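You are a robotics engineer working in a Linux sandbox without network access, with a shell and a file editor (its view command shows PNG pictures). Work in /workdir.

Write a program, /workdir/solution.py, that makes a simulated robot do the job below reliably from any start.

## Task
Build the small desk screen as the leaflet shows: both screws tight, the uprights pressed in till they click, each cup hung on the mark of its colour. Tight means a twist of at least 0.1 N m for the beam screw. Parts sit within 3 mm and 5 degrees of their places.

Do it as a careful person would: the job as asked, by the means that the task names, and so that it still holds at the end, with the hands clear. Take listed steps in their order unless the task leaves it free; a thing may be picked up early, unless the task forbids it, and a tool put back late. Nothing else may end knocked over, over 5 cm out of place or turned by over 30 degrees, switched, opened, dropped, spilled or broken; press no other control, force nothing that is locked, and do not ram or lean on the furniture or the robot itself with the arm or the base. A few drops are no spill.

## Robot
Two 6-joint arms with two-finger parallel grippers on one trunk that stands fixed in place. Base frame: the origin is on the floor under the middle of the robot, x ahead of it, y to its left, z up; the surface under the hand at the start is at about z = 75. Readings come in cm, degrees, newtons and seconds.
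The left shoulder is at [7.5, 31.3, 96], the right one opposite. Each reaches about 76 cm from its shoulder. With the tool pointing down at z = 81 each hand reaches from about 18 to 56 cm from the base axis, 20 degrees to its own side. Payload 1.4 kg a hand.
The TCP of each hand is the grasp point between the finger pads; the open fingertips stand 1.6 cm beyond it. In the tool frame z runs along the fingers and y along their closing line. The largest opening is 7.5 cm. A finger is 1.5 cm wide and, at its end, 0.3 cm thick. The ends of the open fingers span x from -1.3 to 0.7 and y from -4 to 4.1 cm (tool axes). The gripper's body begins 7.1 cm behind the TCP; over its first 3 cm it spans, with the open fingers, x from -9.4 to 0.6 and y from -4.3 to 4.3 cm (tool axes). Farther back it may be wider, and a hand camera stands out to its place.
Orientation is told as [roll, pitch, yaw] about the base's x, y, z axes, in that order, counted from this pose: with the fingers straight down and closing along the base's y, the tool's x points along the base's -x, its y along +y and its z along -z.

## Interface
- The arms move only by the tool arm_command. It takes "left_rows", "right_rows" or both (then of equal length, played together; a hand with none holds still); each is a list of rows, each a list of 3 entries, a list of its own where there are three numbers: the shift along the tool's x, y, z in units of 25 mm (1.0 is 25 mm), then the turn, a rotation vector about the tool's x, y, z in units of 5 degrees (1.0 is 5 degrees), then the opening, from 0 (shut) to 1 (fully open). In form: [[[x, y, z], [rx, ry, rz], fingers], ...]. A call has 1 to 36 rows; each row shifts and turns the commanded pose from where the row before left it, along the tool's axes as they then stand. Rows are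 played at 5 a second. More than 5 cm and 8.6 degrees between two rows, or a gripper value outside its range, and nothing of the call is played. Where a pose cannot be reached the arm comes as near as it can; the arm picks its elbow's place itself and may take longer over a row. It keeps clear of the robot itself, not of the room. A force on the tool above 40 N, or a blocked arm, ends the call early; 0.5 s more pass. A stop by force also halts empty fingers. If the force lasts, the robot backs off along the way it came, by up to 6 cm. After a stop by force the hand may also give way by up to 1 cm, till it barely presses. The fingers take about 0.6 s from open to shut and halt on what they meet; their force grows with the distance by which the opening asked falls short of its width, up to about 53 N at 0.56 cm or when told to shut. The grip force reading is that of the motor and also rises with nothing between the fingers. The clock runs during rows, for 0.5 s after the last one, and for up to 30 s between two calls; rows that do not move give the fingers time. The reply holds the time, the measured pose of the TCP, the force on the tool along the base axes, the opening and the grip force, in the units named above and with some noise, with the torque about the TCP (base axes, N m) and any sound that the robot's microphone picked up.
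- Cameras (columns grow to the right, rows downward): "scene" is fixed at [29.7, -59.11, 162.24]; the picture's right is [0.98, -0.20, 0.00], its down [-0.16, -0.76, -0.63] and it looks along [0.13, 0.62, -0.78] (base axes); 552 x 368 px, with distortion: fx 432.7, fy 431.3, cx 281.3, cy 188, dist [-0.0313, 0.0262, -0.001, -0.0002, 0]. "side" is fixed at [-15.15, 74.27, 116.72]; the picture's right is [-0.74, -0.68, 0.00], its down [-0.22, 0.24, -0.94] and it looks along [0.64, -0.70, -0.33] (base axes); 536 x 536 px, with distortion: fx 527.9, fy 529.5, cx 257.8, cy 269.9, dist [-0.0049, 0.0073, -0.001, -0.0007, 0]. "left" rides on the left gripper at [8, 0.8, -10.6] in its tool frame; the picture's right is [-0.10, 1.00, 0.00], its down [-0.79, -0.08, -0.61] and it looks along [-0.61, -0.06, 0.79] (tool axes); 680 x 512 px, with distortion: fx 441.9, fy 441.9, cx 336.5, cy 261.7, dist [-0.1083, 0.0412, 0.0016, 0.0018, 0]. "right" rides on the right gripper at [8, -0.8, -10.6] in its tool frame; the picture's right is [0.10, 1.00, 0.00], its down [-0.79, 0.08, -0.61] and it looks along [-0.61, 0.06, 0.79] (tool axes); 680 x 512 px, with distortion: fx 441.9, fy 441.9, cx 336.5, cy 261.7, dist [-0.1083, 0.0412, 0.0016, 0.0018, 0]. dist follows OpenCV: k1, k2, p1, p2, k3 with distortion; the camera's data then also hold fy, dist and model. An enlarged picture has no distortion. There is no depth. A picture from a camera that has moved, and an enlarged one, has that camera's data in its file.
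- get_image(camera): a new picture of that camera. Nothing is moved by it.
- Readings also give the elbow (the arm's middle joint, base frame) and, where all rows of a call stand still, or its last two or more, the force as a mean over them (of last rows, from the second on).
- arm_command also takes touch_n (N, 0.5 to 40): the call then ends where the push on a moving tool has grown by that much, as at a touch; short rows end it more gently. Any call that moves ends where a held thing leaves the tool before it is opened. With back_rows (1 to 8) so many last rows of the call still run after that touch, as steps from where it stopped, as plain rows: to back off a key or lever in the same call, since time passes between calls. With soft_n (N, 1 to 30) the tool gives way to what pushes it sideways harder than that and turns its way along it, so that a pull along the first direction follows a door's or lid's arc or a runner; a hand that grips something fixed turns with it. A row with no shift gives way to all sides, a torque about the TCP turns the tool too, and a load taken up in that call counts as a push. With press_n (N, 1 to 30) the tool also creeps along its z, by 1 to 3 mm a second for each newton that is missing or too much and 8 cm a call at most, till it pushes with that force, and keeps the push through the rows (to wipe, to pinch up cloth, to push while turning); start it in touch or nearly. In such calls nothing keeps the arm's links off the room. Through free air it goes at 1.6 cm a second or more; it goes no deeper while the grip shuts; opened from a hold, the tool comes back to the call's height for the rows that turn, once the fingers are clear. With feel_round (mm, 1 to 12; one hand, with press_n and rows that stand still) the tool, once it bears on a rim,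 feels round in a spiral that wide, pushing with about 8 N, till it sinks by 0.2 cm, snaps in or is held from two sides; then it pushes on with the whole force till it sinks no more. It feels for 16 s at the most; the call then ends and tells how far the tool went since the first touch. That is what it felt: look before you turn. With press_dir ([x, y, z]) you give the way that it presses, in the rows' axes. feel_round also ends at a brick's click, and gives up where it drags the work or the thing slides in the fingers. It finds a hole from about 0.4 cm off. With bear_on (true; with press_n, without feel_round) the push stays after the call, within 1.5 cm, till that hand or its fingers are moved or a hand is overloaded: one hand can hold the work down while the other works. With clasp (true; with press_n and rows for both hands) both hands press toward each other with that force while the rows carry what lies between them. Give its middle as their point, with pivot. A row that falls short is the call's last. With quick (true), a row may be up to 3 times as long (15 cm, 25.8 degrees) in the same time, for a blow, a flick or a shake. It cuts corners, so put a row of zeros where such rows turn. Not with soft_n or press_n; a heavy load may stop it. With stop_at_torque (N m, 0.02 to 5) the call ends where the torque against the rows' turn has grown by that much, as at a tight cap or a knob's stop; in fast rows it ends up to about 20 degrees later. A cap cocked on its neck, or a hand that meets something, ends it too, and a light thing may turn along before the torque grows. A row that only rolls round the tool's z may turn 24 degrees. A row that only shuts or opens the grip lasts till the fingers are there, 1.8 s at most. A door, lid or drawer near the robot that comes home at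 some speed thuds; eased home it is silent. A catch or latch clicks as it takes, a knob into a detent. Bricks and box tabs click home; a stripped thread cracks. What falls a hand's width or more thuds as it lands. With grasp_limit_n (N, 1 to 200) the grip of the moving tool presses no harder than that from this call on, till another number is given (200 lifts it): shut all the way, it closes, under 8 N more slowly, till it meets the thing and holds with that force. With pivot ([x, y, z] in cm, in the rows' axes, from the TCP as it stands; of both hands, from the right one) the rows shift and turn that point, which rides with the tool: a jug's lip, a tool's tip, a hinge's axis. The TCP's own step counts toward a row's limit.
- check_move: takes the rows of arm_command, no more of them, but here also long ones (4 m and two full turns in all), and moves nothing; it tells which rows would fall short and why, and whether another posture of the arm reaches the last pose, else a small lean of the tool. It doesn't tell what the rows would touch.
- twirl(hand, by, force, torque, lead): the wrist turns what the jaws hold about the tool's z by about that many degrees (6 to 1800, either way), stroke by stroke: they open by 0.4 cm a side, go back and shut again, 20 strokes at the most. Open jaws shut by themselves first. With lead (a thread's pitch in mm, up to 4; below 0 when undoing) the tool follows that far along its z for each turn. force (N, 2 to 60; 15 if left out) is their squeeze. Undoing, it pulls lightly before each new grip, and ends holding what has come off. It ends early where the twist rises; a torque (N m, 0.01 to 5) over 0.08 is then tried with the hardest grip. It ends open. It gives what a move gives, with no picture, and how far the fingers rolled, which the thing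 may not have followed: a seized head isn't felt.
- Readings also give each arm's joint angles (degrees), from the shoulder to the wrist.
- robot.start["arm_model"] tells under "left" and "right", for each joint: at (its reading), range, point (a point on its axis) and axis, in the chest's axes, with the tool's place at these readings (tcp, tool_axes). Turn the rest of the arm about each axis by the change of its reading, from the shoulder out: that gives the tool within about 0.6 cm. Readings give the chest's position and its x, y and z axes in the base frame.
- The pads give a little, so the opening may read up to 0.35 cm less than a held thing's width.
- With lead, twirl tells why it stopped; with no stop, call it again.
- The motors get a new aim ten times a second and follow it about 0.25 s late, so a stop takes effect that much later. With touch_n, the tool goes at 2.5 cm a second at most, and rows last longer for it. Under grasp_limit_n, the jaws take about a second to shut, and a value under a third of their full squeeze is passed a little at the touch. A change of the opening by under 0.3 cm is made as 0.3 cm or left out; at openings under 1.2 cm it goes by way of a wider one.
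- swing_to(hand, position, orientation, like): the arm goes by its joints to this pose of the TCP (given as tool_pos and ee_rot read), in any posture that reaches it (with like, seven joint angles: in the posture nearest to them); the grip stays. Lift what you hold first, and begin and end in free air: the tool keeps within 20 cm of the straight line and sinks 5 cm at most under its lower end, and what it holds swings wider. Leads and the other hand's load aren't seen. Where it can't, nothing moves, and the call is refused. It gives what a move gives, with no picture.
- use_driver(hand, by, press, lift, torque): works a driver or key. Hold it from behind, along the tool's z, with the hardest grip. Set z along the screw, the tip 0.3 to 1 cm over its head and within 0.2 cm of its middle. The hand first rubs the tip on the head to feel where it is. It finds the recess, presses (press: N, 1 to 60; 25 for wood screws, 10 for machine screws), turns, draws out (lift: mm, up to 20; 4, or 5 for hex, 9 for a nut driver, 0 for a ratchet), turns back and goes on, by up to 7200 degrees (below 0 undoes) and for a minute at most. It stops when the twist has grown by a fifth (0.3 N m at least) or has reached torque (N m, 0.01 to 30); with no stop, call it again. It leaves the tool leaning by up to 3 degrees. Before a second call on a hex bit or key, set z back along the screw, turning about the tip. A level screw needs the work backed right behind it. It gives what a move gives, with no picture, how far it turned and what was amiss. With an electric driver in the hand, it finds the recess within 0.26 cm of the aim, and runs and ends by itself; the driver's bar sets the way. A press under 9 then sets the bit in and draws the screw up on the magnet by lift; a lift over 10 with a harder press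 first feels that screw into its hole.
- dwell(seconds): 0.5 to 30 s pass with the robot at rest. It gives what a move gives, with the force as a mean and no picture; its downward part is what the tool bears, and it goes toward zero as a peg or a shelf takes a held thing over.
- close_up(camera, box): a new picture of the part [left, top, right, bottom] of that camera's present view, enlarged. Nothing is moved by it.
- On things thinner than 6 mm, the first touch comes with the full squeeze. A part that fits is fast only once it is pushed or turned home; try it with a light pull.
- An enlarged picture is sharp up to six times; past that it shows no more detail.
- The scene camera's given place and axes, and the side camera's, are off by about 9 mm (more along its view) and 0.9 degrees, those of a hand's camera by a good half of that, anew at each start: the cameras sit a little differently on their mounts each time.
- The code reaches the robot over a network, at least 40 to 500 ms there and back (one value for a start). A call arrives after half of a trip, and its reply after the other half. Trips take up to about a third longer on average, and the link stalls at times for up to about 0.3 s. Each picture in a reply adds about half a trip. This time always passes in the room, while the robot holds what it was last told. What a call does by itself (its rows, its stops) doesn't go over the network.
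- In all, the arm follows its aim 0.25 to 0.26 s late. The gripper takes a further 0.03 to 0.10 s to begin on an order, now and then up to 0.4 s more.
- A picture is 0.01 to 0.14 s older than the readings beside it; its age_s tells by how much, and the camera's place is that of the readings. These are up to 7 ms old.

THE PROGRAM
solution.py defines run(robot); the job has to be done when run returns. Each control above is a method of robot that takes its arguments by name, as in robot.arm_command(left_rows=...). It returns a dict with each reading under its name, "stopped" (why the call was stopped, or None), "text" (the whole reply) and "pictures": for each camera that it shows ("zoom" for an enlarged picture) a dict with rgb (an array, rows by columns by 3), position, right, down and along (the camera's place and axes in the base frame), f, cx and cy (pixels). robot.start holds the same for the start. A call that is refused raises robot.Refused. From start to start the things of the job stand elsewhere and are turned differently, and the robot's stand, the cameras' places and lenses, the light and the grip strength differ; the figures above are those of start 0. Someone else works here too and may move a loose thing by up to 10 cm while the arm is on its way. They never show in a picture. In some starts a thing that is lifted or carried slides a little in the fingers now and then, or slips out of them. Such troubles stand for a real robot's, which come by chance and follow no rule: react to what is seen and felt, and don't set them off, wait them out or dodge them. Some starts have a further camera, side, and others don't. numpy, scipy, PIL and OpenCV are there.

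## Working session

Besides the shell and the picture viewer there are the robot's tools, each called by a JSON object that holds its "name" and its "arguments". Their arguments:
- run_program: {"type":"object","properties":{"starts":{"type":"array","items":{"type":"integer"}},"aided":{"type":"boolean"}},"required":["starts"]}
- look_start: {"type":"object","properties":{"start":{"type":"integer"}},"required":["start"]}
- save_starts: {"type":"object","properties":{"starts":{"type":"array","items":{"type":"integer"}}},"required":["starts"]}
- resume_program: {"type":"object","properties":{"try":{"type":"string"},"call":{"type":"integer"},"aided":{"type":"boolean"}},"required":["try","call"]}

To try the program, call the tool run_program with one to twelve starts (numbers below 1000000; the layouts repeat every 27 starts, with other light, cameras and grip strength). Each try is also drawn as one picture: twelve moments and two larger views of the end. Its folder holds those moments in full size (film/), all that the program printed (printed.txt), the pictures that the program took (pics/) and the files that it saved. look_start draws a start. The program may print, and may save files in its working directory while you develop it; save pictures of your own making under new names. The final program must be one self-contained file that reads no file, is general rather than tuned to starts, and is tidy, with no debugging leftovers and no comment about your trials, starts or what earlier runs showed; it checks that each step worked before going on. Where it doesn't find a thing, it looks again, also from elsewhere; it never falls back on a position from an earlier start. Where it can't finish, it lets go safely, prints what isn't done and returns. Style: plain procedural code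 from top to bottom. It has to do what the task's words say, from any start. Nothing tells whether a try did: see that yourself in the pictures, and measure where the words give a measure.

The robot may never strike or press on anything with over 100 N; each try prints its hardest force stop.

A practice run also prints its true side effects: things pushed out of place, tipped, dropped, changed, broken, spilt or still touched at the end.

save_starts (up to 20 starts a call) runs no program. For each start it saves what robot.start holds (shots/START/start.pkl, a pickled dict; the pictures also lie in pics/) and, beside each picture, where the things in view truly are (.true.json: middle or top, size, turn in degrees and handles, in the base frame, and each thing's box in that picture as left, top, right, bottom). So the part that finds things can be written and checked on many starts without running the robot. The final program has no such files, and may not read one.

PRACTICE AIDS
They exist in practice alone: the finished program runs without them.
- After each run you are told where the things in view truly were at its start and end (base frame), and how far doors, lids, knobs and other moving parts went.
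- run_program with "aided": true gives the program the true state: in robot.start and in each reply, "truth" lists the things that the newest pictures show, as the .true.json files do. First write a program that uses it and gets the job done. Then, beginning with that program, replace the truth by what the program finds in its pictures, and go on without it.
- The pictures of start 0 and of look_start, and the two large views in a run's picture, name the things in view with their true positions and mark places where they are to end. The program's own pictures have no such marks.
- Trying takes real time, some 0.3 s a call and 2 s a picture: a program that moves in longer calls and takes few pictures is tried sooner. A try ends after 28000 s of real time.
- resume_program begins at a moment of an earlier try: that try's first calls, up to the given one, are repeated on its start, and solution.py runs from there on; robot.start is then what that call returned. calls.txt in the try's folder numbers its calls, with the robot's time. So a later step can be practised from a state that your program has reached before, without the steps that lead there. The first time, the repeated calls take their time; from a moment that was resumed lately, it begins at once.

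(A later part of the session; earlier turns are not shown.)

```bash
cd /workdir/dev; cat see.py kin.py
```

```text
from shapes import *
# ---------------------------------------------------------------- fitting an outline to pictures

DIRECTIONS = 12


def make_view(picture):
    """A picture with its lens, and for each edge direction the distance to the nearest such edge."""
    rgb = picture["rgb"].astype(np.float32)
    level = np.log(cv2.GaussianBlur(rgb, (0, 0), 1.2) + 0.25 * rgb.mean() + 2)
    gx = cv2.Sobel(level, cv2.CV_32F, 1, 0, scale=1 / 8)
    gy = cv2.Sobel(level, cv2.CV_32F, 0, 1, scale=1 / 8)
    channel = (gx * gx + gy * gy).argmax(2)[..., None]
    gx, gy = np.take_along_axis(gx, channel, 2)[..., 0], np.take_along_axis(gy, channel, 2)[..., 0]
    floor = max(0.006, 2.2 * np.percentile(np.hypot(gx, gy)[::3, ::3], 35))
    edges = cv2.Canny((gx * 2e4).astype(np.int16), (gy * 2e4).astype(np.int16), floor * 2e4, floor * 4e4, L2gradient=True) > 0
    angle = np.arctan2(gy, gx) * DIRECTIONS / np.pi
    reach = [cv2.distanceTransform((~(edges & (abs(wrap(angle - k, DIRECTIONS)) < 1.1))).astype(np.uint8), cv2.DIST_L2, 3)
             for k in range(DIRECTIONS)]
    return {"smooth": cv2.GaussianBlur(rgb, (0, 0), 0.8), "reach": np.minimum(reach, 250).astype(np.uint8),
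            "floor": floor, "dark": 0.25 * rgb.mean() + 2, "f": np.array([picture["f"], picture.get("fy", picture["f"])]),
            "centre": np.array([picture["cx"], picture["cy"]]), "dist": np.array(picture.get("dist", np.zeros(5))),
            "size": np.array(rgb.shape[1::-1])}


def project(view, points):
    """Pixels of points given in the camera's axes."""
    k1, k2, p1, p2, _ = view["dist"]
    depth = np.maximum(points[..., 2], 0.5)
    x, y = np.clip(points[..., 0] / depth, -3, 3), np.clip(points[..., 1] / depth, -3, 3)
    rr = x * x + y * y
    bend = 1 + k1 * rr + k2 * rr * rr
    return np.stack([x * bend + 2 * p1 * x * y + p2 * (rr + 2 * x * x),
                     y * bend + p1 * (rr + 2 * y * y) + 2 * p2 * x * y], -1) * view["f"] + view["centre"]


def hidden(points, solids):
    """Which points a solid hides from the camera; solids are (pose, low corner, high corner, cuts)."""
    covered, length = np.zeros(len(points), bool), np.linalg.norm(points, axis=1)
    for T, low, high, cuts in solids:
        middle, size = apply(T, (low + high) / 2), np.linalg.norm(high - low) / 2
        along = np.clip(points @ middle / length, 0, length)
        near = np.flatnonzero((middle @ middle - along * (2 * points @ middle / length - along) < size ** 2) & ~covered)
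        if len(near):
            planes = np.vstack([np.c_[np.eye(3), 0.02 - high], np.c_[-np.eye(3), low + 0.02], cuts]) @ inverse(T)
            rate = points[near] @ planes[:, :3].T + 1e-12
            meet = -planes[:, 3] / rate
            enter, leave = np.where(rate < 0, meet, 0).max(1), np.where(rate > 0, meet, 1).min(1)
            covered[near] = (np.minimum(leave, 1) - np.maximum(enter, 0)) * length[near] > 0.15
    return covered


def in_picture(view, points, border=4):
    at = project(view, points)
    return (points[..., 2] > 3) & (at > border).all(-1) & (at < view["size"] - 1 - border).all(-1)


def visible_edges(view, outline, T, solids, spacing=4.0, border=4):
    """Edge points of an outline at pose T (in the camera's axes) that the picture should show."""
    rows = outline["edges"]
    eye = inverse(T)[:3, 3]
    sight = eye - rows[:, :3]
    distance = np.linalg.norm(sight, axis=1)
    sight /= distance[:, None]
    across = np.cross(rows[:, 3:6], sight)
    pixels = STEP * view["f"][0] * np.linalg.norm(across, axis=1) / distance
    stride = np.minimum(2 ** np.ceil(np.log2(np.maximum(spacing / (pixels + 1e-6), 1))), 32)
    first, second = (rows[:, 6:9] * sight).sum(1), (rows[:, 9:12] * sight).sum(1)
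    round_side = ~rows[:, 6:9].any(1)
    keep = (rows[:, 14] % stride == 0) & (round_side | (np.maximum(first, second) > 0.04))
    corner = unit(rows[:, 6:9] + rows[:, 9:12])
    rim = round_side | (np.minimum(first, second) < 0)
    out = unit(across) * np.where((across * corner).sum(1) < 0, -1, 1)[:, None]
    local = (rows[:, :3] + rows[:, 12:13] * np.where(rim[:, None], out, corner))[keep]
    rows, rim = rows[keep], rim[keep]
    points = apply(T, local)
    keep = in_picture(view, points, border)
    keep[keep] = ~hidden(points[keep], [(T,) + s for s in outline["solids"]] + solids)
    weight = rows[:, 13] * np.where(rim | (rows[:, 12] < 0.05), 1.0, 0.3)
    return {"local": local[keep], "tangent": rows[keep, 3:6], "weight": weight[keep]}


def edge_pixels(view, edges, T):
    """Where the edge points fall, their normals there, and how the pixels follow a small motion of T."""
    local, R = edges["local"], T[:3, :3]
    points = apply(T, local)
    at = project(view, points)
    along = unit(project(view, points + 0.01 * edges["tangent"] @ R.T) - at)
    moves = np.concatenate([np.broadcast_to(np.eye(3), (len(local), 3, 3)),
                            np.radians(np.cross(np.eye(3), local[:, None, :]))], 1) @ R.T
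    slope = (project(view, points[:, None, :] + 0.001 * moves) - at[:, None, :]) / 0.001
    return at, np.c_[-along[:, 1], along[:, 0]], slope, points[:, 2]


def edge_misses(view, at, normal):
    """Distance from each pixel to the nearest edge of the picture that runs the same way."""
    direction = np.round(np.arctan2(normal[..., 1], normal[..., 0]) * DIRECTIONS / np.pi).astype(int) % DIRECTIONS
    u, v = np.moveaxis(np.clip(at + 0.5, 0, view["size"] - 1).astype(int), -1, 0)
    return view["reach"][direction, v, u].astype(np.float32)


def search_pose(view, outline, T, cover, solids, rng):
    """Try many poses round T, spread as its covariance says, and narrow in on the best."""
    root = np.linalg.cholesky(cover + 1e-9 * np.eye(6))
    edges = visible_edges(view, outline, T, solids, 5.0)
    if len(edges["local"]) < 8:
        return T
    pick = rng.permutation(len(edges["local"]))[:300]
    edges = {key: value[pick] for key, value in edges.items()}
    at, normal, slope, _ = edge_pixels(view, edges, T)
    slope = np.einsum("ij,nik->jnk", root, slope).astype(np.float32)
    weight = edges["weight"] / edges["weight"].sum()
    spread = np.sqrt((slope ** 2).sum(2).mean(1).sum())
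    if spread < 1.0:
        return T
    tries, heat = rng.normal(size=(3000, 6)) * 1.2, 1.0
    for width in np.geomspace(max(spread / 4, 2.0), 1.3, 7):
        moved = at + np.tensordot(tries.astype(np.float32), slope, 1)
        score = (1 / (1 + (edge_misses(view, moved, normal) / width) ** 2)) @ weight - 0.004 * (tries ** 2).sum(1)
        order = np.argsort(-score)
        best, heat = tries[order[:60]], heat * 0.65
        parents = best[(rng.random(900) ** 2 * 60).astype(int)]
        sizes = np.linalg.svd(slope.reshape(6, -1) / np.sqrt(len(at)), full_matrices=False)
        steps = np.minimum(0.6, width / (sizes[1] + 1e-6)) * rng.normal(size=(900, 6)) * rng.uniform(0.2, 1, (900, 1))
        tries = np.vstack([best, parents + steps @ sizes[0].T])
    return T @ nudge(root @ best[0])


def find_edges(view, at, normal, reach):
    """For each point, the offset along its normal of the likeliest edge, and whether there is one."""
    offsets = np.arange(-2 * reach - 3, 2 * reach + 3.1) / 2
    along = np.c_[normal[:, 1], -normal[:, 0]]
    strip = at[:, None, :] + offsets[None, :, None] * normal[:, None, :]
    profile = sum(cv2.remap(view["smooth"], (strip + k * along[:, None, :]).astype(np.float32), None, cv2.INTER_CUBIC,
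                            borderMode=cv2.BORDER_REPLICATE) for k in (-1.5, 0, 1.5)) / 3
    slope = np.linalg.norm(profile[:, 4:] - profile[:, :-4], axis=2) / 2 / np.sqrt(3)
    contrast = slope / (profile[:, 2:-2].mean(2) + view["dark"]) / view["floor"]
    before, here, after = slope[:, :-2], slope[:, 1:-1], slope[:, 2:]
    peak = (here >= before) & (here > after) & (contrast[:, 1:-1] > 0.8)
    place = offsets[3:-3] + 0.25 * (before - after) / np.minimum(before - 2 * here + after, -1e-6)
    merit = peak * np.minimum(contrast[:, 1:-1], 6) ** 0.5 * np.exp(-0.5 * (offsets[3:-3] / (0.5 * reach)) ** 2)
    best, index = merit.argmax(1), np.arange(len(at))
    return place[index, best], peak[index, best], np.minimum(contrast[:, 1:-1][index, best] / 3, 1)


def refine_pose(views, outline, T, prior, cover, solids):
    """Pull the outline onto the edges of pictures taken from one place.

    Gives the pose, what the pictures say about it (a matrix and a vector of information),
    the share of the outline that was found, and the number of points looked for.
    """
    belief = np.linalg.inv(cover + 1e-9 * np.eye(6))
    for stage, reach in enumerate((4, 4, 3, 2, 2)):
        if stage in (0, 2):
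            shown = [(view, visible_edges(view, outline, T, solids)) for view in views]
        matrix, vector, found, sought, count = np.zeros((6, 6)), np.zeros(6), 0.0, 1e-9, 0
        for view, edges in shown:
            if len(edges["local"]) < 4:
                continue
            at, normal, slope, depth = edge_pixels(view, edges, T)
            scale = view["f"][0] / depth
            offset, there, sharp = find_edges(view, at, normal, int(reach * np.clip(np.median(scale) / 40, 1, 2)))
            rows = np.einsum("nik,nk->ni", slope, normal)
            error = np.hypot(0.35, 0.012 * scale)
            width = np.maximum(0.4 * reach, 2 * error)
            weight = edges["weight"] * there * sharp / (1 + (offset / width) ** 2) ** 2 / error ** 2
            weight *= np.minimum(0.25, 3.3 / scale)
            matrix += rows.T @ (rows * weight[:, None])
            vector += rows.T @ (offset * weight)
            found += edges["weight"] @ (there & (abs(offset) < np.maximum(1.2, 2.5 * error)))
            sought += edges["weight"].sum()
            count += len(at)
        step = np.linalg.solve(matrix + belief, vector + belief @ gap(T, prior))
        T, vector = T @ nudge(step), vector - matrix @ step
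    return T, matrix, vector, found / sought, count
from see import *
# ---------------------------------------------------------------- the arms' geometry

BASE = {"left": np.array([6.0, 30.0, 96.0]), "right": np.array([6.0, -30.0, 96.0])}
LINKS = np.array([[0, 0, 0], [2, 0, 0], [0, 0, 26.4], [24.5, 0, 6], [0, 0, -7.4], [0, 0, 0]])
AXES = [2, 1, 1, 1, 0, 2]
ZEROS = np.array([0, 0, 90, 90, 0, 0])
FLANGE = pose(DOWN, (-4.4, 0, -16.63))
LOWEST = np.array([-140, -80, 0, -88, -88, -118])
HIGHEST = np.array([140, 118, 160, 88, 88, 118])
MASSES = [(1, (0, 0, 13), 1.0), (2, (14, 0, 5), 0.9), (3, (0, 0, -5), 0.4), (4, (0, 0, 0), 0.3), (6, (-3, 0, -9), 0.8)]
GIVE = [0, 0.04, 0.08, 0.37, 0.71]
FINGER_EDGES = [(-1, [(0.666, 0.388, 1.322), (0.691, 0.803, -1.14), (0.705, 2.542, -5.354), (0.683, 2.561, -6.247)]),
                (-1, [(0.527, 0.073, 1.668), (-0.675, 0.028, 1.452), (-4.519, 0.225, -2.992)]),
                (1, [(0.654, 0.277, 1.41), (0.682, 0.712, -1.135), (0.669, 2.31, -4.931), (0.425, 2.485, -6.505)]),
                (1, [(0.344, -0.044, 1.906), (-1.248, -0.071, 0.695), (-4.667, 0.158, -3.113)]),
                (1, [(0.747, -3.091, -6.349), (0.679, 2.467, -6.29)])]
FINGER_WAIST = [(0.7, 0, -1.14), (0.7, 0.78, -1.14), (-2.9, 0, -1.14), (-2.9, 0.4, -1.14)]
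FINGER_TIP = [(0.68, 0, 1.65), (-0.75, 0, 1.65), (0.68, 0.33, 1.65), (-0.75, 0.3, 1.65)]
FINGER_ROOT = [(0.7, 0, -6.3), (0.7, 2.55, -5.2), (0.7, 2.55, -6.3), (-9.4, 0, -6.3), (-9.4, 0.5, -6.3), (-7.5, 0, -5.3)]
FINGER_PIECES = {side: [hull(np.array(FINGER_WAIST + end) * [1, side, 1], 0.1) for end in (FINGER_TIP, FINGER_ROOT)] for side in (-1, 1)}
FINGER_SPHERES = [(0.5, 1.47, 0.17), (-0.6, 1.47, 0.17), (0.45, 0.5, 0.26), (-0.5, 0.5, 0.24), (-1.35, 0.5, 0.22),
                  (0.35, -0.8, 0.37), (-1, -0.8, 0.33), (-2.3, -0.8, 0.3), (0.1, -2.4, 0.65), (-1.9, -2.4, 0.5),
                  (-3.6, -2.4, 0.4), (-0.2, -4.1, 1.0), (-3, -4.1, 0.8), (-5.3, -4.1, 0.6), (-0.5, -5.6, 1.3),
                  (-3.5, -5.6, 1.0), (-6.3, -5.6, 0.9), (-8.7, -5.8, 0.7)]
ARM_SPHERES = ([(6, x, y, -8.2, 1.9) for x in (-1.2, -4.4, -7.6) for y in (-2.8, 0, 2.8)]
               + [(6, -4.4, 0, -12, 3.5), (6, -4.4, 0, -16.6, 3.5), (6, 2, 0, -12, 1), (6, 5, 0, -12, 1.2), (6, 8.7, 0, -11.6, 2.4)]
               + [(3, 0, 0, 0, 4), (3, 0, 0, -4, 3.5), (3, 6.5, 0, -7.4, 4.2), (2, 0, 0, 0, 5)]
               + [(2, x, 0, 6, 3) for x in (2, 6, 10, 14, 18, 21)] + [(1, 0, 0, z, 3.5) for z in (4, 10, 16, 21)])


def link_frames(hand, angles):
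    """The frames of the six joints and of the tool, for any number of sets of joint angles."""
    angles = np.radians(np.asarray(angles, float) - ZEROS)
    T, frames = pose(p=BASE[hand]), []
    for j, axis in enumerate(AXES):
        step = np.zeros(angles.shape[:-1] + (4, 4)) + pose(p=LINKS[j])
        u, v, c, s = (axis + 1) % 3, (axis + 2) % 3, np.cos(angles[..., j]), np.sin(angles[..., j])
        step[..., u, u], step[..., u, v], step[..., v, u], step[..., v, v] = c, -s, s, c
        T = T @ step
        frames.append(T)
    return frames + [T @ FLANGE]


def joints_for(hand, T):
    """Joint angles that put the tool at T (any number of poses), and how far the arm is from stretched."""
    x, z = T[..., :3, 0], T[..., :3, 2]
    wrist = T[..., :3, 3] - 16.63 * z - 4.4 * x - BASE[hand]
    first = np.arctan2(wrist[..., 1], wrist[..., 0])
    out = np.stack([np.cos(first), np.sin(first), 0 * first], -1)
    side = np.cross(Z, out)
    pitch = np.arctan2(-(z * out).sum(-1), -z[..., 2])
    reach, rise = (wrist * out).sum(-1) - 2 + 7.4 * np.sin(pitch), wrist[..., 2] + 7.4 * np.cos(pitch)
    upper, fore, span = 26.4, np.hypot(24.5, 6), np.hypot(reach, rise)
    bend = np.arccos(np.clip((span ** 2 - upper ** 2 - fore ** 2) / (2 * upper * fore), -1, 1))
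    second = np.arctan2(reach, rise) - np.arctan2(fore * np.sin(bend), upper + fore * np.cos(bend))
    third = bend + np.arctan2(6, 24.5)
    fifth = np.arcsin(np.clip((z * side).sum(-1), -1, 1))
    axle = out * np.cos(pitch)[..., None] - Z * np.sin(pitch)[..., None]
    sixth = np.arctan2((np.cross(axle, x) * z).sum(-1), -(axle * x).sum(-1))
    angles = np.degrees(np.stack([first, second, third, pitch + np.pi - second - third, fifth, sixth], -1))
    return angles, upper + fore - span


def sag(hand, angles):
    """How far the links hang below what the motors read, by their own weight."""
    frames, droop = link_frames(hand, angles), np.zeros(np.shape(angles))
    for link, point, mass in MASSES:
        place = frames[link][..., :3, :] @ np.r_[point, 1]
        for j in range(1, min(link + 1, 5)):
            lever = np.cross(Z, place - frames[j][..., :3, 3])
            droop[..., j] += GIVE[j] * 0.0981 * mass * (lever * frames[j][..., :3, AXES[j]]).sum(-1)
    return droop


def camera_mount(hand):
    along = unit(np.array([-0.6093, -0.0598 * SIDE[hand], 0.7907]))
    right = np.array([-0.0976 * SIDE[hand], 0.9952, 0])
    right = unit(right - along * (right @ along))
    return pose(np.c_[right, np.cross(along, right), along], (7.955, 0.782 * SIDE[hand], -10.63))


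def finger_outline(hand, width):
    edges = []
    for side, corners in FINGER_EDGES:
        corners = (np.array(corners) + [0, width / 2, 0]) * [1, side * SIDE[hand], 1]
        edges += [line(a, b, X, X) for a, b in zip(corners, corners[1:])]
    return shape([], edges)


def body_solids(frames, width, with_camera):
    """The parts of an arm that may hide something from a camera."""
    tool = frames[6]
    solids = [(tool @ shift(y=side * width / 2),) + piece for side in (-1, 1) for piece in FINGER_PIECES[side]]
    solids += [(tool,) + box((-9.4, -6.4, -10.1), (0.85, 6.4, -6.15))]
    if with_camera:
        solids += [(tool,) + drum(-4.4, 0, 3.2, -20, -10), (tool,) + box((-2, -2.6, -13.5), (10.7, 2.6, -9.7)),
                   (frames[3],) + box((-3.5, -3.5, -11), (10, 3.5, 3.5)), (frames[2],) + box((-4, -3, 2), (24, 3, 9))]
    return solids


def body_spheres(frames, width):
    """Centres and radii of spheres that enclose an arm, the more loosely the farther from its fingertips."""
    fingers = [(6, x, side * (width / 2 + r), z, r) for x, z, r in FINGER_SPHERES for side in (-1, 1)]
    table = np.array(fingers + ARM_SPHERES)
    centres = [frames[k][..., None, :3, :3] @ table[table[:, 0] == k, 1:4, None] + frames[k][..., None, :3, 3:] for k in (6, 3, 2, 1)]
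    return np.concatenate(centres, -3)[..., 0], table[:, 4] + np.where(table[:, 0] == 6, np.clip(-table[:, 3] / 12, 0, 0.7), 0.8)
```

```bash
cd /workdir/dev; cat belief.py find.py
```

```text
from parts import *
# ---------------------------------------------------------------- what the robot believes
# One Kalman filter holds the errors of both arms and the place of every thing. A place is told
# in the axes of the thing's carrier: the room (None), a hand, or another thing.

PLAY = np.array([0.16, 0.04, 0.03, 0.04, 0.11, 0.1])
SLACK = np.array([0.1, 0.05, 0.06, 0.09, 0.09, 0.09])
ARM_DOUBT = {"offset": [0.3, 0.5, 0.5, 1.8, 1.8, 2.2], "base": [0.9, 0.4, 0.2, 0.2, 0.45, 0.1],
             "mount": [0.36, 0.36, 0.48, 0.3, 0.3, 0.3], "slack": SLACK}
KEYS = [(hand, part) for hand in HANDS for part in ARM_DOUBT] + list(SHAPES) + ["group"]
SLOT = {key: slice(6 * i, 6 * i + 6) for i, key in enumerate(KEYS)}
COVER = np.zeros((6 * len(KEYS), 6 * len(KEYS)))
ARM, PLACE, CARRIER = {}, {}, {}
RANDOM = np.random.default_rng(1)


def read_joints(reply, hand):
    """The joint angles of a reply, sharpened by its finer reading of the tool's pose."""
    roll, pitch, yaw = reply[hand + "_ee_rot"]
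    tool = pose(turn(Z, yaw) @ turn(Y, pitch) @ turn(X, roll) @ DOWN, reply[hand + "_tool_pos"])
    q, side = reply[hand + "_joint angles"], SIDE[hand]
    angles = np.array([-side * q[0], q[1], q[3], q[4], side * (q[5] - 90), side * q[6]])
    frames = link_frames(hand, angles)
    rates, weight = joint_rates(frames, frames[6]), 1 / np.repeat([0.012, 0.05], 3) ** 2
    return angles + np.linalg.solve(rates.T @ (rates * weight[:, None]) + np.eye(6) / 0.04 ** 2, rates.T @ (weight * gap(frames[6], tool)))


def joint_rates(frames, T):
    """How frame T moves, in its own axes, for one degree of each joint."""
    return np.array([carry_over(inverse(T) @ frame)[:, 3 + axis] for frame, axis in zip(frames, AXES)]).T


def begin_belief(reply):
    COVER[:] = 0
    PLACE.clear()
    CARRIER.clear()
    for hand in HANDS:
        ARM[hand] = {"read": read_joints(reply, hand), "width": reply[hand + "_opening"], "play": np.zeros(6),
                     "offset": np.array([0, 0.3, -0.15, 0, 0, 0]), "slack": np.zeros(6),
                     "base": nudge(np.array([0, 0, -0.17, 0, -1, 0])), "mount": camera_mount(hand)}
        for part, doubt in ARM_DOUBT.items():
            loosen((hand, part), doubt)


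def arm_base(hand):
    return shift(*BASE[hand]) @ ARM[hand]["base"] @ shift(*-BASE[hand])


def arm_frames(hand, read=None):
    """Where the links and the tool truly are at these joint readings."""
    arm = ARM[hand]
    read = arm["read"] if read is None else read
    frames = link_frames(hand, read + arm["offset"] + arm["slack"] + arm["play"] + sag(hand, read))
    return [arm_base(hand) @ frame for frame in frames]


def reading_for(hand, T):
    """The joint readings at which the tool truly is at T, and the degrees of room that the joints have there."""
    arm = ARM[hand]
    angles, stretch = joints_for(hand, inverse(arm_base(hand)) @ T)
    angles = angles - arm["offset"] - arm["slack"] - arm["play"]
    read = angles - sag(hand, angles - sag(hand, angles))
    return read, np.minimum(np.minimum(read - LOWEST, HIGHEST - read).min(-1), 15 * stretch)


def arm_has_moved(hand, read):
    """Take a new reading; the links lag in their play, and what was learnt of this posture fades."""
    arm, slot = ARM[hand], SLOT[hand, "slack"]
    change = read - arm["read"]
    arm["read"], arm["play"] = read, np.clip(arm["play"] - change, -PLAY, PLAY)
    kept = np.exp(-abs(change).max() / 10 - np.minimum(abs(change), 0.5) * 10 * PLAY)
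    arm["slack"] = arm["slack"] * kept
    COVER[slot] *= kept[:, None]
    COVER[:, slot] *= kept
    loosen((hand, "slack"), SLACK * np.sqrt(1 - kept ** 2))


def where(key):
    """The pose of a thing or a hand in the room."""
    if key is None or key in HANDS:
        return arm_frames(key)[6] if key else np.eye(4)
    return where(CARRIER[key]) @ PLACE[key]


def camera_pose(hand):
    return where(hand) @ ARM[hand]["mount"]


def error_rates(key):
    """How a thing or a hand moves, in the room's axes, with each of the filter's errors."""
    rates = np.zeros((6, len(COVER)))
    if key in HANDS:
        rates[:, SLOT[key, "offset"]] = rates[:, SLOT[key, "slack"]] = joint_rates(arm_frames(key), np.eye(4))
        rates[:, SLOT[key, "base"]] = carry_over(shift(*BASE[key]) @ ARM[key]["base"])
    elif key:
        rates = error_rates(CARRIER[key])
        rates[:, SLOT[key]] = carry_over(where(key))
    return rates


def relative_rates(name, carrier):
    return carry_over(inverse(where(name))) @ (error_rates(name) - error_rates(carrier))


def loosen(key, doubt):
    COVER[SLOT[key], SLOT[key]] += np.diag(np.square(doubt))


def flat_slip(name, slide, twist):
    """The covariance of a thing's sliding and turning on what it stands on."""
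    spread = np.kron(np.eye(2), where(name)[:3, :3].T) * [slide, slide, 0.01, 0.02, 0.02, twist]
    return spread @ spread.T


def grip_slip(name, slide, twist):
    """The covariance of a thing's sliding and turning between the fingers."""
    spread = carry_over(inverse(PLACE[name])) * [slide, slide / 5, slide, twist / 3, twist, twist / 5]
    return spread @ spread.T


def loosen_flat(name, slide, twist):
    COVER[SLOT[name], SLOT[name]] += flat_slip(name, slide, twist)


def forget(name):
    COVER[SLOT[name]] = COVER[:, SLOT[name]] = 0
    PLACE.pop(name, None)
    CARRIER.pop(name, None)


def believe(name, carrier, place, doubt):
    forget(name)
    PLACE[name], CARRIER[name] = place, carrier
    loosen(name, doubt)


def attach(name, carrier):
    """From now on the thing rides with another carrier."""
    rates = relative_rates(name, carrier)
    PLACE[name], CARRIER[name] = inverse(where(carrier)) @ where(name), carrier
    COVER[SLOT[name]] = rates @ COVER
    COVER[:, SLOT[name]] = COVER @ rates.T


def relabel(name, likeness):
    """Give a thing other axes, in which it looks the same."""
    rates, PLACE[name] = carry_over(inverse(likeness)), PLACE[name] @ likeness
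    COVER[SLOT[name]] = rates @ COVER[SLOT[name]]
    COVER[:, SLOT[name]] = COVER[:, SLOT[name]] @ rates.T


def learn(rates, matrix, vector):
    """Take in a measurement, given as information about the motion that these rates describe."""
    spread = COVER @ rates.T
    gain = spread @ np.linalg.inv(np.eye(6) + matrix @ rates @ spread)
    change = gain @ vector
    COVER[:] -= gain @ matrix @ spread.T
    COVER[:] = (COVER + COVER.T) / 2
    for name in PLACE:
        PLACE[name] = PLACE[name] @ nudge(change[SLOT[name]])
    for hand, arm in ARM.items():
        for part in ("offset", "slack"):
            arm[part] = arm[part] + change[SLOT[hand, part]]
        for part in ("base", "mount"):
            arm[part] = arm[part] @ nudge(change[SLOT[hand, part]])


def suppose(name, carrier, place, doubt):
    """Take in that a thing is near this place on a carrier, as its fit or its support demands."""
    matrix = np.diag(1 / np.square(doubt))
    learn(relative_rates(name, carrier), matrix, matrix @ gap(where(name), where(carrier) @ place))


def held_by(hand):
    return next((name for name in PLACE if CARRIER[name] == hand), None)
from belief import *
# ---------------------------------------------------------------- finding and following things in pictures
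# A colour is told against the table's: log red over green, log blue over green, log brightness,
# then how far its hue and its brightness may stray.

COLOURS = {"grey": (-0.16, 0.20, 0.12, 0.07, 0.35), "white": (-0.15, 0.23, 0.58, 0.07, 0.3), "dark": (-0.17, 0.27, -0.55, 0.08, 0.6),
           "teal": (-0.69, 0.24, 0, 0.2, 0.7), "brown": (0.13, 0.08, -0.13, 0.06, 0.5), "beige": (-0.09, 0.11, 0.44, 0.06, 0.3),
           "wood": (0.11, -0.11, 0.14, 0.07, 0.4), "blue": (-0.72, 0.77, 0.1, 0.3, 1), "yellow": (0.08, -1.1, 0.2, 0.5, 1),
           "red": (0.9, 0.14, 0.2, 0.35, 1), "slate": (-0.17, 0.25, -0.35, 0.09, 0.9)}
TABLE_TOP = np.array([[17, -55], [82, 68]])
FURNITURE = {"table": box((19, -90, 60), (100, 90, TABLE)), "shelf": box((-40, -70, 60), (14.5, 70, 90.5)),
             "trunk": box((-40, -15, 60), (9, 15, 150)), "leaflet": box((67, -40, TABLE), (95, 11, 108)),
             "screwdriver": box((60, -44, TABLE), (70, -12, 78.3))}
GLIMPSES = {}
FIT_FLOOR = np.diag(np.repeat([0.008, 0.03], 3) ** 2)


def solids_in_view(hand, skip=None):
    """Everything that may hide something, in the axes of this hand's camera."""
    solids = [solid for other in HANDS for solid in body_solids(arm_frames(other), ARM[other]["width"], other != hand)]
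    for name in PLACE:
        if name != skip:
            T = where(name)
            solids += [(T,) + solid for solid in SHAPES[name]["solids"]]
    to_camera = inverse(camera_pose(hand))
    return [(to_camera @ solid[0],) + solid[1:] for solid in solids]


def rays_through(view, pixels):
    lens = np.array([[view["f"][0], 0, view["centre"][0]], [0, view["f"][1], view["centre"][1]], [0, 0, 1]])
    flat = cv2.undistortPoints(np.asarray(pixels, float)[:, None, :], lens, view["dist"])[:, 0]
    return np.c_[flat, np.ones(len(flat))]


def points_at_height(camera, rays, height):
    rays = rays @ camera[:3, :3].T
    return camera[:3, 3] + rays * ((height - camera[2, 3]) / np.minimum(rays[:, 2], -0.05))[:, None]


def on_table(points):
    return ((points[..., :2] > TABLE_TOP[0]) & (points[..., :2] < TABLE_TOP[1])).all(-1)


def bare_pixels(hand, view):
    """A mask, at a quarter of the size, of where no known thing stands before the table, and one of the table itself."""
    rows, columns = np.mgrid[2:view["size"][1]:4, 2:view["size"][0]:4]
    camera = camera_pose(hand)
    points = points_at_height(camera, rays_through(view, np.c_[columns.ravel(), rows.ravel()]), TABLE)
    furniture = [(inverse(camera),) + FURNITURE[key] for key in ("shelf", "leaflet")]
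    bare = ~hidden(apply(inverse(camera), points), solids_in_view(hand) + furniture)
    return bare.reshape(rows.shape), (bare & on_table(points)).reshape(rows.shape)


def colour_shades(hand, view):
    """The picture's colours against the table's, at a quarter of the size."""
    level = np.log(cv2.blur(view["smooth"], (3, 3))[2::4, 2::4] + 3)
    shades = np.dstack([level[..., 0] - level[..., 1], level[..., 2] - level[..., 1], level.max(2)])
    table = bare_pixels(hand, view)[1]
    return shades - np.median(shades[table] if table.sum() > 200 else shades.reshape(-1, 3), axis=0)


def colour_match(shades, colour):
    red, blue, bright, hue_room, bright_room = COLOURS[colour]
    miss = (((shades - (red, blue, bright)) / (hue_room, hue_room, bright_room)) ** 2).sum(-1)
    return 1 / (1 + (miss / 2) ** 2)


def quarter_lookup(image, at):
    u, v = np.moveaxis(np.clip(at / 4, 0, np.array(image.shape[1::-1]) - 1).astype(int), -1, 0)
    return image[v, u]


def pose_scores(view, bare, matches, outline, rows, poses, width):
    """How well edges and colours bear out each of many poses, given in the camera's axes."""
    R, p = poses[:, :3, :3].transpose(0, 2, 1), poses[:, None, :3, 3]
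    sight = unit(-p @ poses[:, :3, :3] - rows[:, :3])
    round_side = ~rows[:, 6:9].any(1)
    facing = round_side | (np.maximum((sight * rows[:, 6:9]).sum(-1), (sight * rows[:, 9:12]).sum(-1)) > 0.04)
    out = np.where(round_side[:, None], unit(np.cross(rows[:, 3:6], sight)), unit(rows[:, 6:9] + rows[:, 9:12]))
    points, tangent = (rows[:, :3] + rows[:, 12:13] * out) @ R + p, rows[:, 3:6] @ R
    at = project(view, points)
    along = tangent[..., :2] * points[..., 2:] - points[..., :2] * tangent[..., 2:]
    near = 1 / (1 + (edge_misses(view, at, along[..., ::-1] * [-1, 1]) / width) ** 2)
    shown = ((at > 0) & (at < view["size"])).all(-1) & quarter_lookup(bare, at)
    weight = facing * abs(rows[:, 13])
    edge_score = (np.where(shown, near, 0.35) * weight).sum(1) / weight.sum(1)
    colour_score = 0
    for colour, spots, share in outline["patches"]:
        at = project(view, spots @ R + p)
        shown = ((at > 0) & (at < view["size"])).all(-1) & quarter_lookup(bare, at)
        colour_score += share * np.where(shown, quarter_lookup(matches[colour], at), 0.3).mean(1)
    return edge_score * colour_score / sum(share for _, _, share in outline["patches"])


def likely_places(hand, view, shades, bare, name, rest):
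    """The best few places for a thing that lies as the pose rest says, but anywhere and turned any way."""
    outline, camera = SHAPES[name], camera_pose(hand)
    matches = {colour: colour_match(shades, colour) * bare for colour, _, _ in outline["patches"]}
    colour, spots, _ = outline["patches"][0]
    pixels = np.argwhere(matches[colour] > 0.5)[:, ::-1] * 4 + 2
    if len(pixels) < 6:
        return []
    spots = apply(rest, spots[RANDOM.integers(len(spots), size=3000)])
    hits = points_at_height(camera, rays_through(view, pixels[RANDOM.integers(len(pixels), size=3000)]), spots[:, 2])
    yaws = RANDOM.uniform(-180, 180, 3000)
    guesses = np.c_[(hits - (flat_poses(np.c_[0 * hits[:, :2], yaws])[:, :3, :3] @ spots[..., None])[..., 0])[:, :2], yaws]
    guesses = guesses[on_table(guesses)]
    if len(guesses) < 30:
        return []
    rows = outline["edges"][RANDOM.permutation(len(outline["edges"]))[:110]]
    length = np.ptp(apply(rest, rows[:, :3])[:, :2], axis=0).max()
    scores = pose_scores(view, bare, matches, outline, rows[:50], inverse(camera) @ flat_poses(guesses) @ rest, 10)
    guesses = guesses[np.argsort(-scores)[:24]]
    for stride, width in ((2, 8), (1.5, 6), (1, 5), (0.6, 4), (0.4, 3), (0.2, 3)):
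        steps = RANDOM.normal(size=(24, 30, 3)) * RANDOM.uniform(0.1, 1, (24, 30, 3)) * stride * [max(1, length / 12), 1, 120 / length]
        steps[:, 0] = 0
        steps[..., :2] = steps[..., :2] @ flat_poses(guesses)[:, :2, :2].transpose(0, 2, 1)
        tries = guesses[:, None, :] + steps
        scores = pose_scores(view, bare, matches, outline, rows, inverse(camera) @ flat_poses(tries.reshape(-1, 3)) @ rest, width)
        scores = scores.reshape(24, 30)
        guesses, scores = tries[np.arange(24), scores.argmax(1)], scores.max(1)
    best = []
    for k in np.argsort(-scores):
        distinct = all(np.hypot(*(guesses[k] - other)[:2]) > 1.5 or abs(wrap(guesses[k][2] - other[2], outline["period"] or 1)) > 20 for other in best)
        if scores[k] > max(0.2, 0.7 * scores.max()) and distinct:
            best.append(guesses[k])
    trace("   likely", name, scores.max(), best[:3])  #dbg
    return [flat_poses(guess) @ rest for guess in best[:3]]


def camera_rates(hand, name):
    rates = error_rates(hand)
    rates[:, SLOT[hand, "mount"]] = carry_over(camera_pose(hand))
    return carry_over(inverse(where(name))) @ (error_rates(name) - rates)


def fit_outline(views, outline, expected, rates, solids, cover=None):
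    """Fit an outline to the pictures near where the filter expects it, without changing the filter."""
    cover = rates @ COVER @ rates.T + FIT_FLOOR if cover is None else cover
    T = search_pose(views[0], outline, expected, cover, solids, RANDOM)
    T, matrix, vector, share, count = refine_pose(views, outline, T, expected, cover, solids)
    soften = np.linalg.inv(np.eye(6) + matrix @ FIT_FLOOR)
    move = gap(expected, T)
    return {"rates": rates, "matrix": soften @ matrix, "vector": soften @ (vector + matrix @ move), "pose": T,
            "share": share, "count": count, "surprise": move @ np.linalg.solve(cover, move)}


def fit_thing(hand, views, name, cover=None):
    expected = inverse(camera_pose(hand)) @ where(name)
    return fit_outline(views, SHAPES[name], expected, camera_rates(hand, name), solids_in_view(hand, name), cover)


def colour_fit(hand, view, shades, name, T):
    """For a thing at T (in the camera's axes): how well its worst patch has its colour, and whether all are in plain sight."""
    solids, matches, plain = solids_in_view(hand, name), [], True
    for colour, spots, _ in SHAPES[name]["patches"]:
        points = apply(T, spots)
        shown = in_picture(view, points, 8) & ~hidden(points, solids)
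        plain &= shown.mean() > 0.7 and unit(points.mean(0)) @ camera_pose(hand)[2, :3] < -0.5
        if shown.mean() > 0.3:
            matches.append(colour_match(quarter_lookup(shades, project(view, points[shown])), colour).mean())
    return min(matches, default=1.0), plain


def follow(hand, views, name, least=0.5, slip=None):
    """Correct the filter by what the pictures show of a thing; tells the share of its outline that was there.

    If the thing may have slipped, slip is the covariance of that, and a clearly better fit within it is taken.
    """
    fit = fit_thing(hand, views, name)
    if slip is not None and (fit["share"] < 0.8 or fit["surprise"] > 20):
        wide = fit_thing(hand, views, name, fit["rates"] @ COVER @ fit["rates"].T + FIT_FLOOR + slip)
        if wide["share"] > max(0.6, 0.12 + fit["share"] * (fit["surprise"] < 40)):
            trace("  SLIPPED", name, fit["share"], fit["surprise"], wide["share"], gap(inverse(camera_pose(hand)) @ where(name), wide["pose"]))  #dbg
            COVER[SLOT[name], SLOT[name]] += slip
            fit = wide
    good = fit["count"] >= 12 and fit["share"] >= least and fit["surprise"] < 40
    trace("   follow", hand, name, fit["count"], fit["share"], fit["surprise"], gap(inverse(camera_pose(hand)) @ where(name), fit["pose"]), "" if good else "REJECT") if fit["count"] else 0  #dbg
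    if good:
        learn(fit["rates"], fit["matrix"], fit["vector"])
    return fit["share"] if good else 0.0


def follow_fingers(hand, view):
    """The fingers in a hand's own picture tell how its camera sits on the mount."""
    expected, rates = inverse(ARM[hand]["mount"]), np.zeros((6, len(COVER)))
    rates[:, SLOT[hand, "mount"]] = -carry_over(ARM[hand]["mount"])
    fit = fit_outline([view], finger_outline(hand, ARM[hand]["width"]), expected, rates, [])
    trace("   fingers", hand, fit["count"], fit["share"], fit["surprise"], gap(camera_mount(hand), inverse(fit["pose"])))  #dbg
    if fit["share"] > 0.5:
        soften = np.linalg.inv(np.eye(6) + 25 * fit["matrix"] @ FIT_FLOOR)
        learn(rates, soften @ fit["matrix"], soften @ fit["vector"])


def discover(hand, view, shades, name, rests):
    """Search a picture for a thing whose place is not known, and believe in it if outline and colours fit.

    A thing that fits but is not all in plain sight is only noted among the glimpses.
    """
    bare, best = bare_pixels(hand, view)[0], (0.55, None, None, False)
    for place in [place for rest in rests for place in likely_places(hand, view, shades, bare, name, rest)]:
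        believe(name, None, place, np.zeros(6))
        loosen_flat(name, 2.5, 5)
        rates, sight = camera_rates(hand, name), unit((inverse(place) @ camera_pose(hand))[:3, 3])
        across = np.zeros((6, 6))
        across[:3, :3] = (np.eye(3) - np.outer(sight, sight)) / 0.7 ** 2
        fit = fit_thing(hand, [view], name, np.linalg.inv(np.linalg.inv(rates @ COVER @ rates.T + FIT_FLOOR) + across))
        colour, plain = colour_fit(hand, view, shades, name, fit["pose"])
        merit = fit["share"] * min(1, 0.5 + colour) * (fit["surprise"] < 25) * (fit["count"] >= 10)
        trace("   discover", name, place[:2, 3], yaw_of(place), fit["count"], "share", fit["share"], "colour", colour, plain, fit["surprise"], "merit", merit)  #dbg
        best = max(best, (merit, place, fit, plain and fit["count"] > 20), key=lambda entry: entry[0])
        forget(name)
    merit, place, fit, plain = best
    if plain and merit > 0.7:
        believe(name, None, place, np.zeros(6))
        loosen_flat(name, 2.5, 5)
        learn(fit["rates"], fit["matrix"], fit["vector"])
    elif fit:
        GLIMPSES.setdefault(name, []).append((merit * fit["count"] ** 0.3, place))
```

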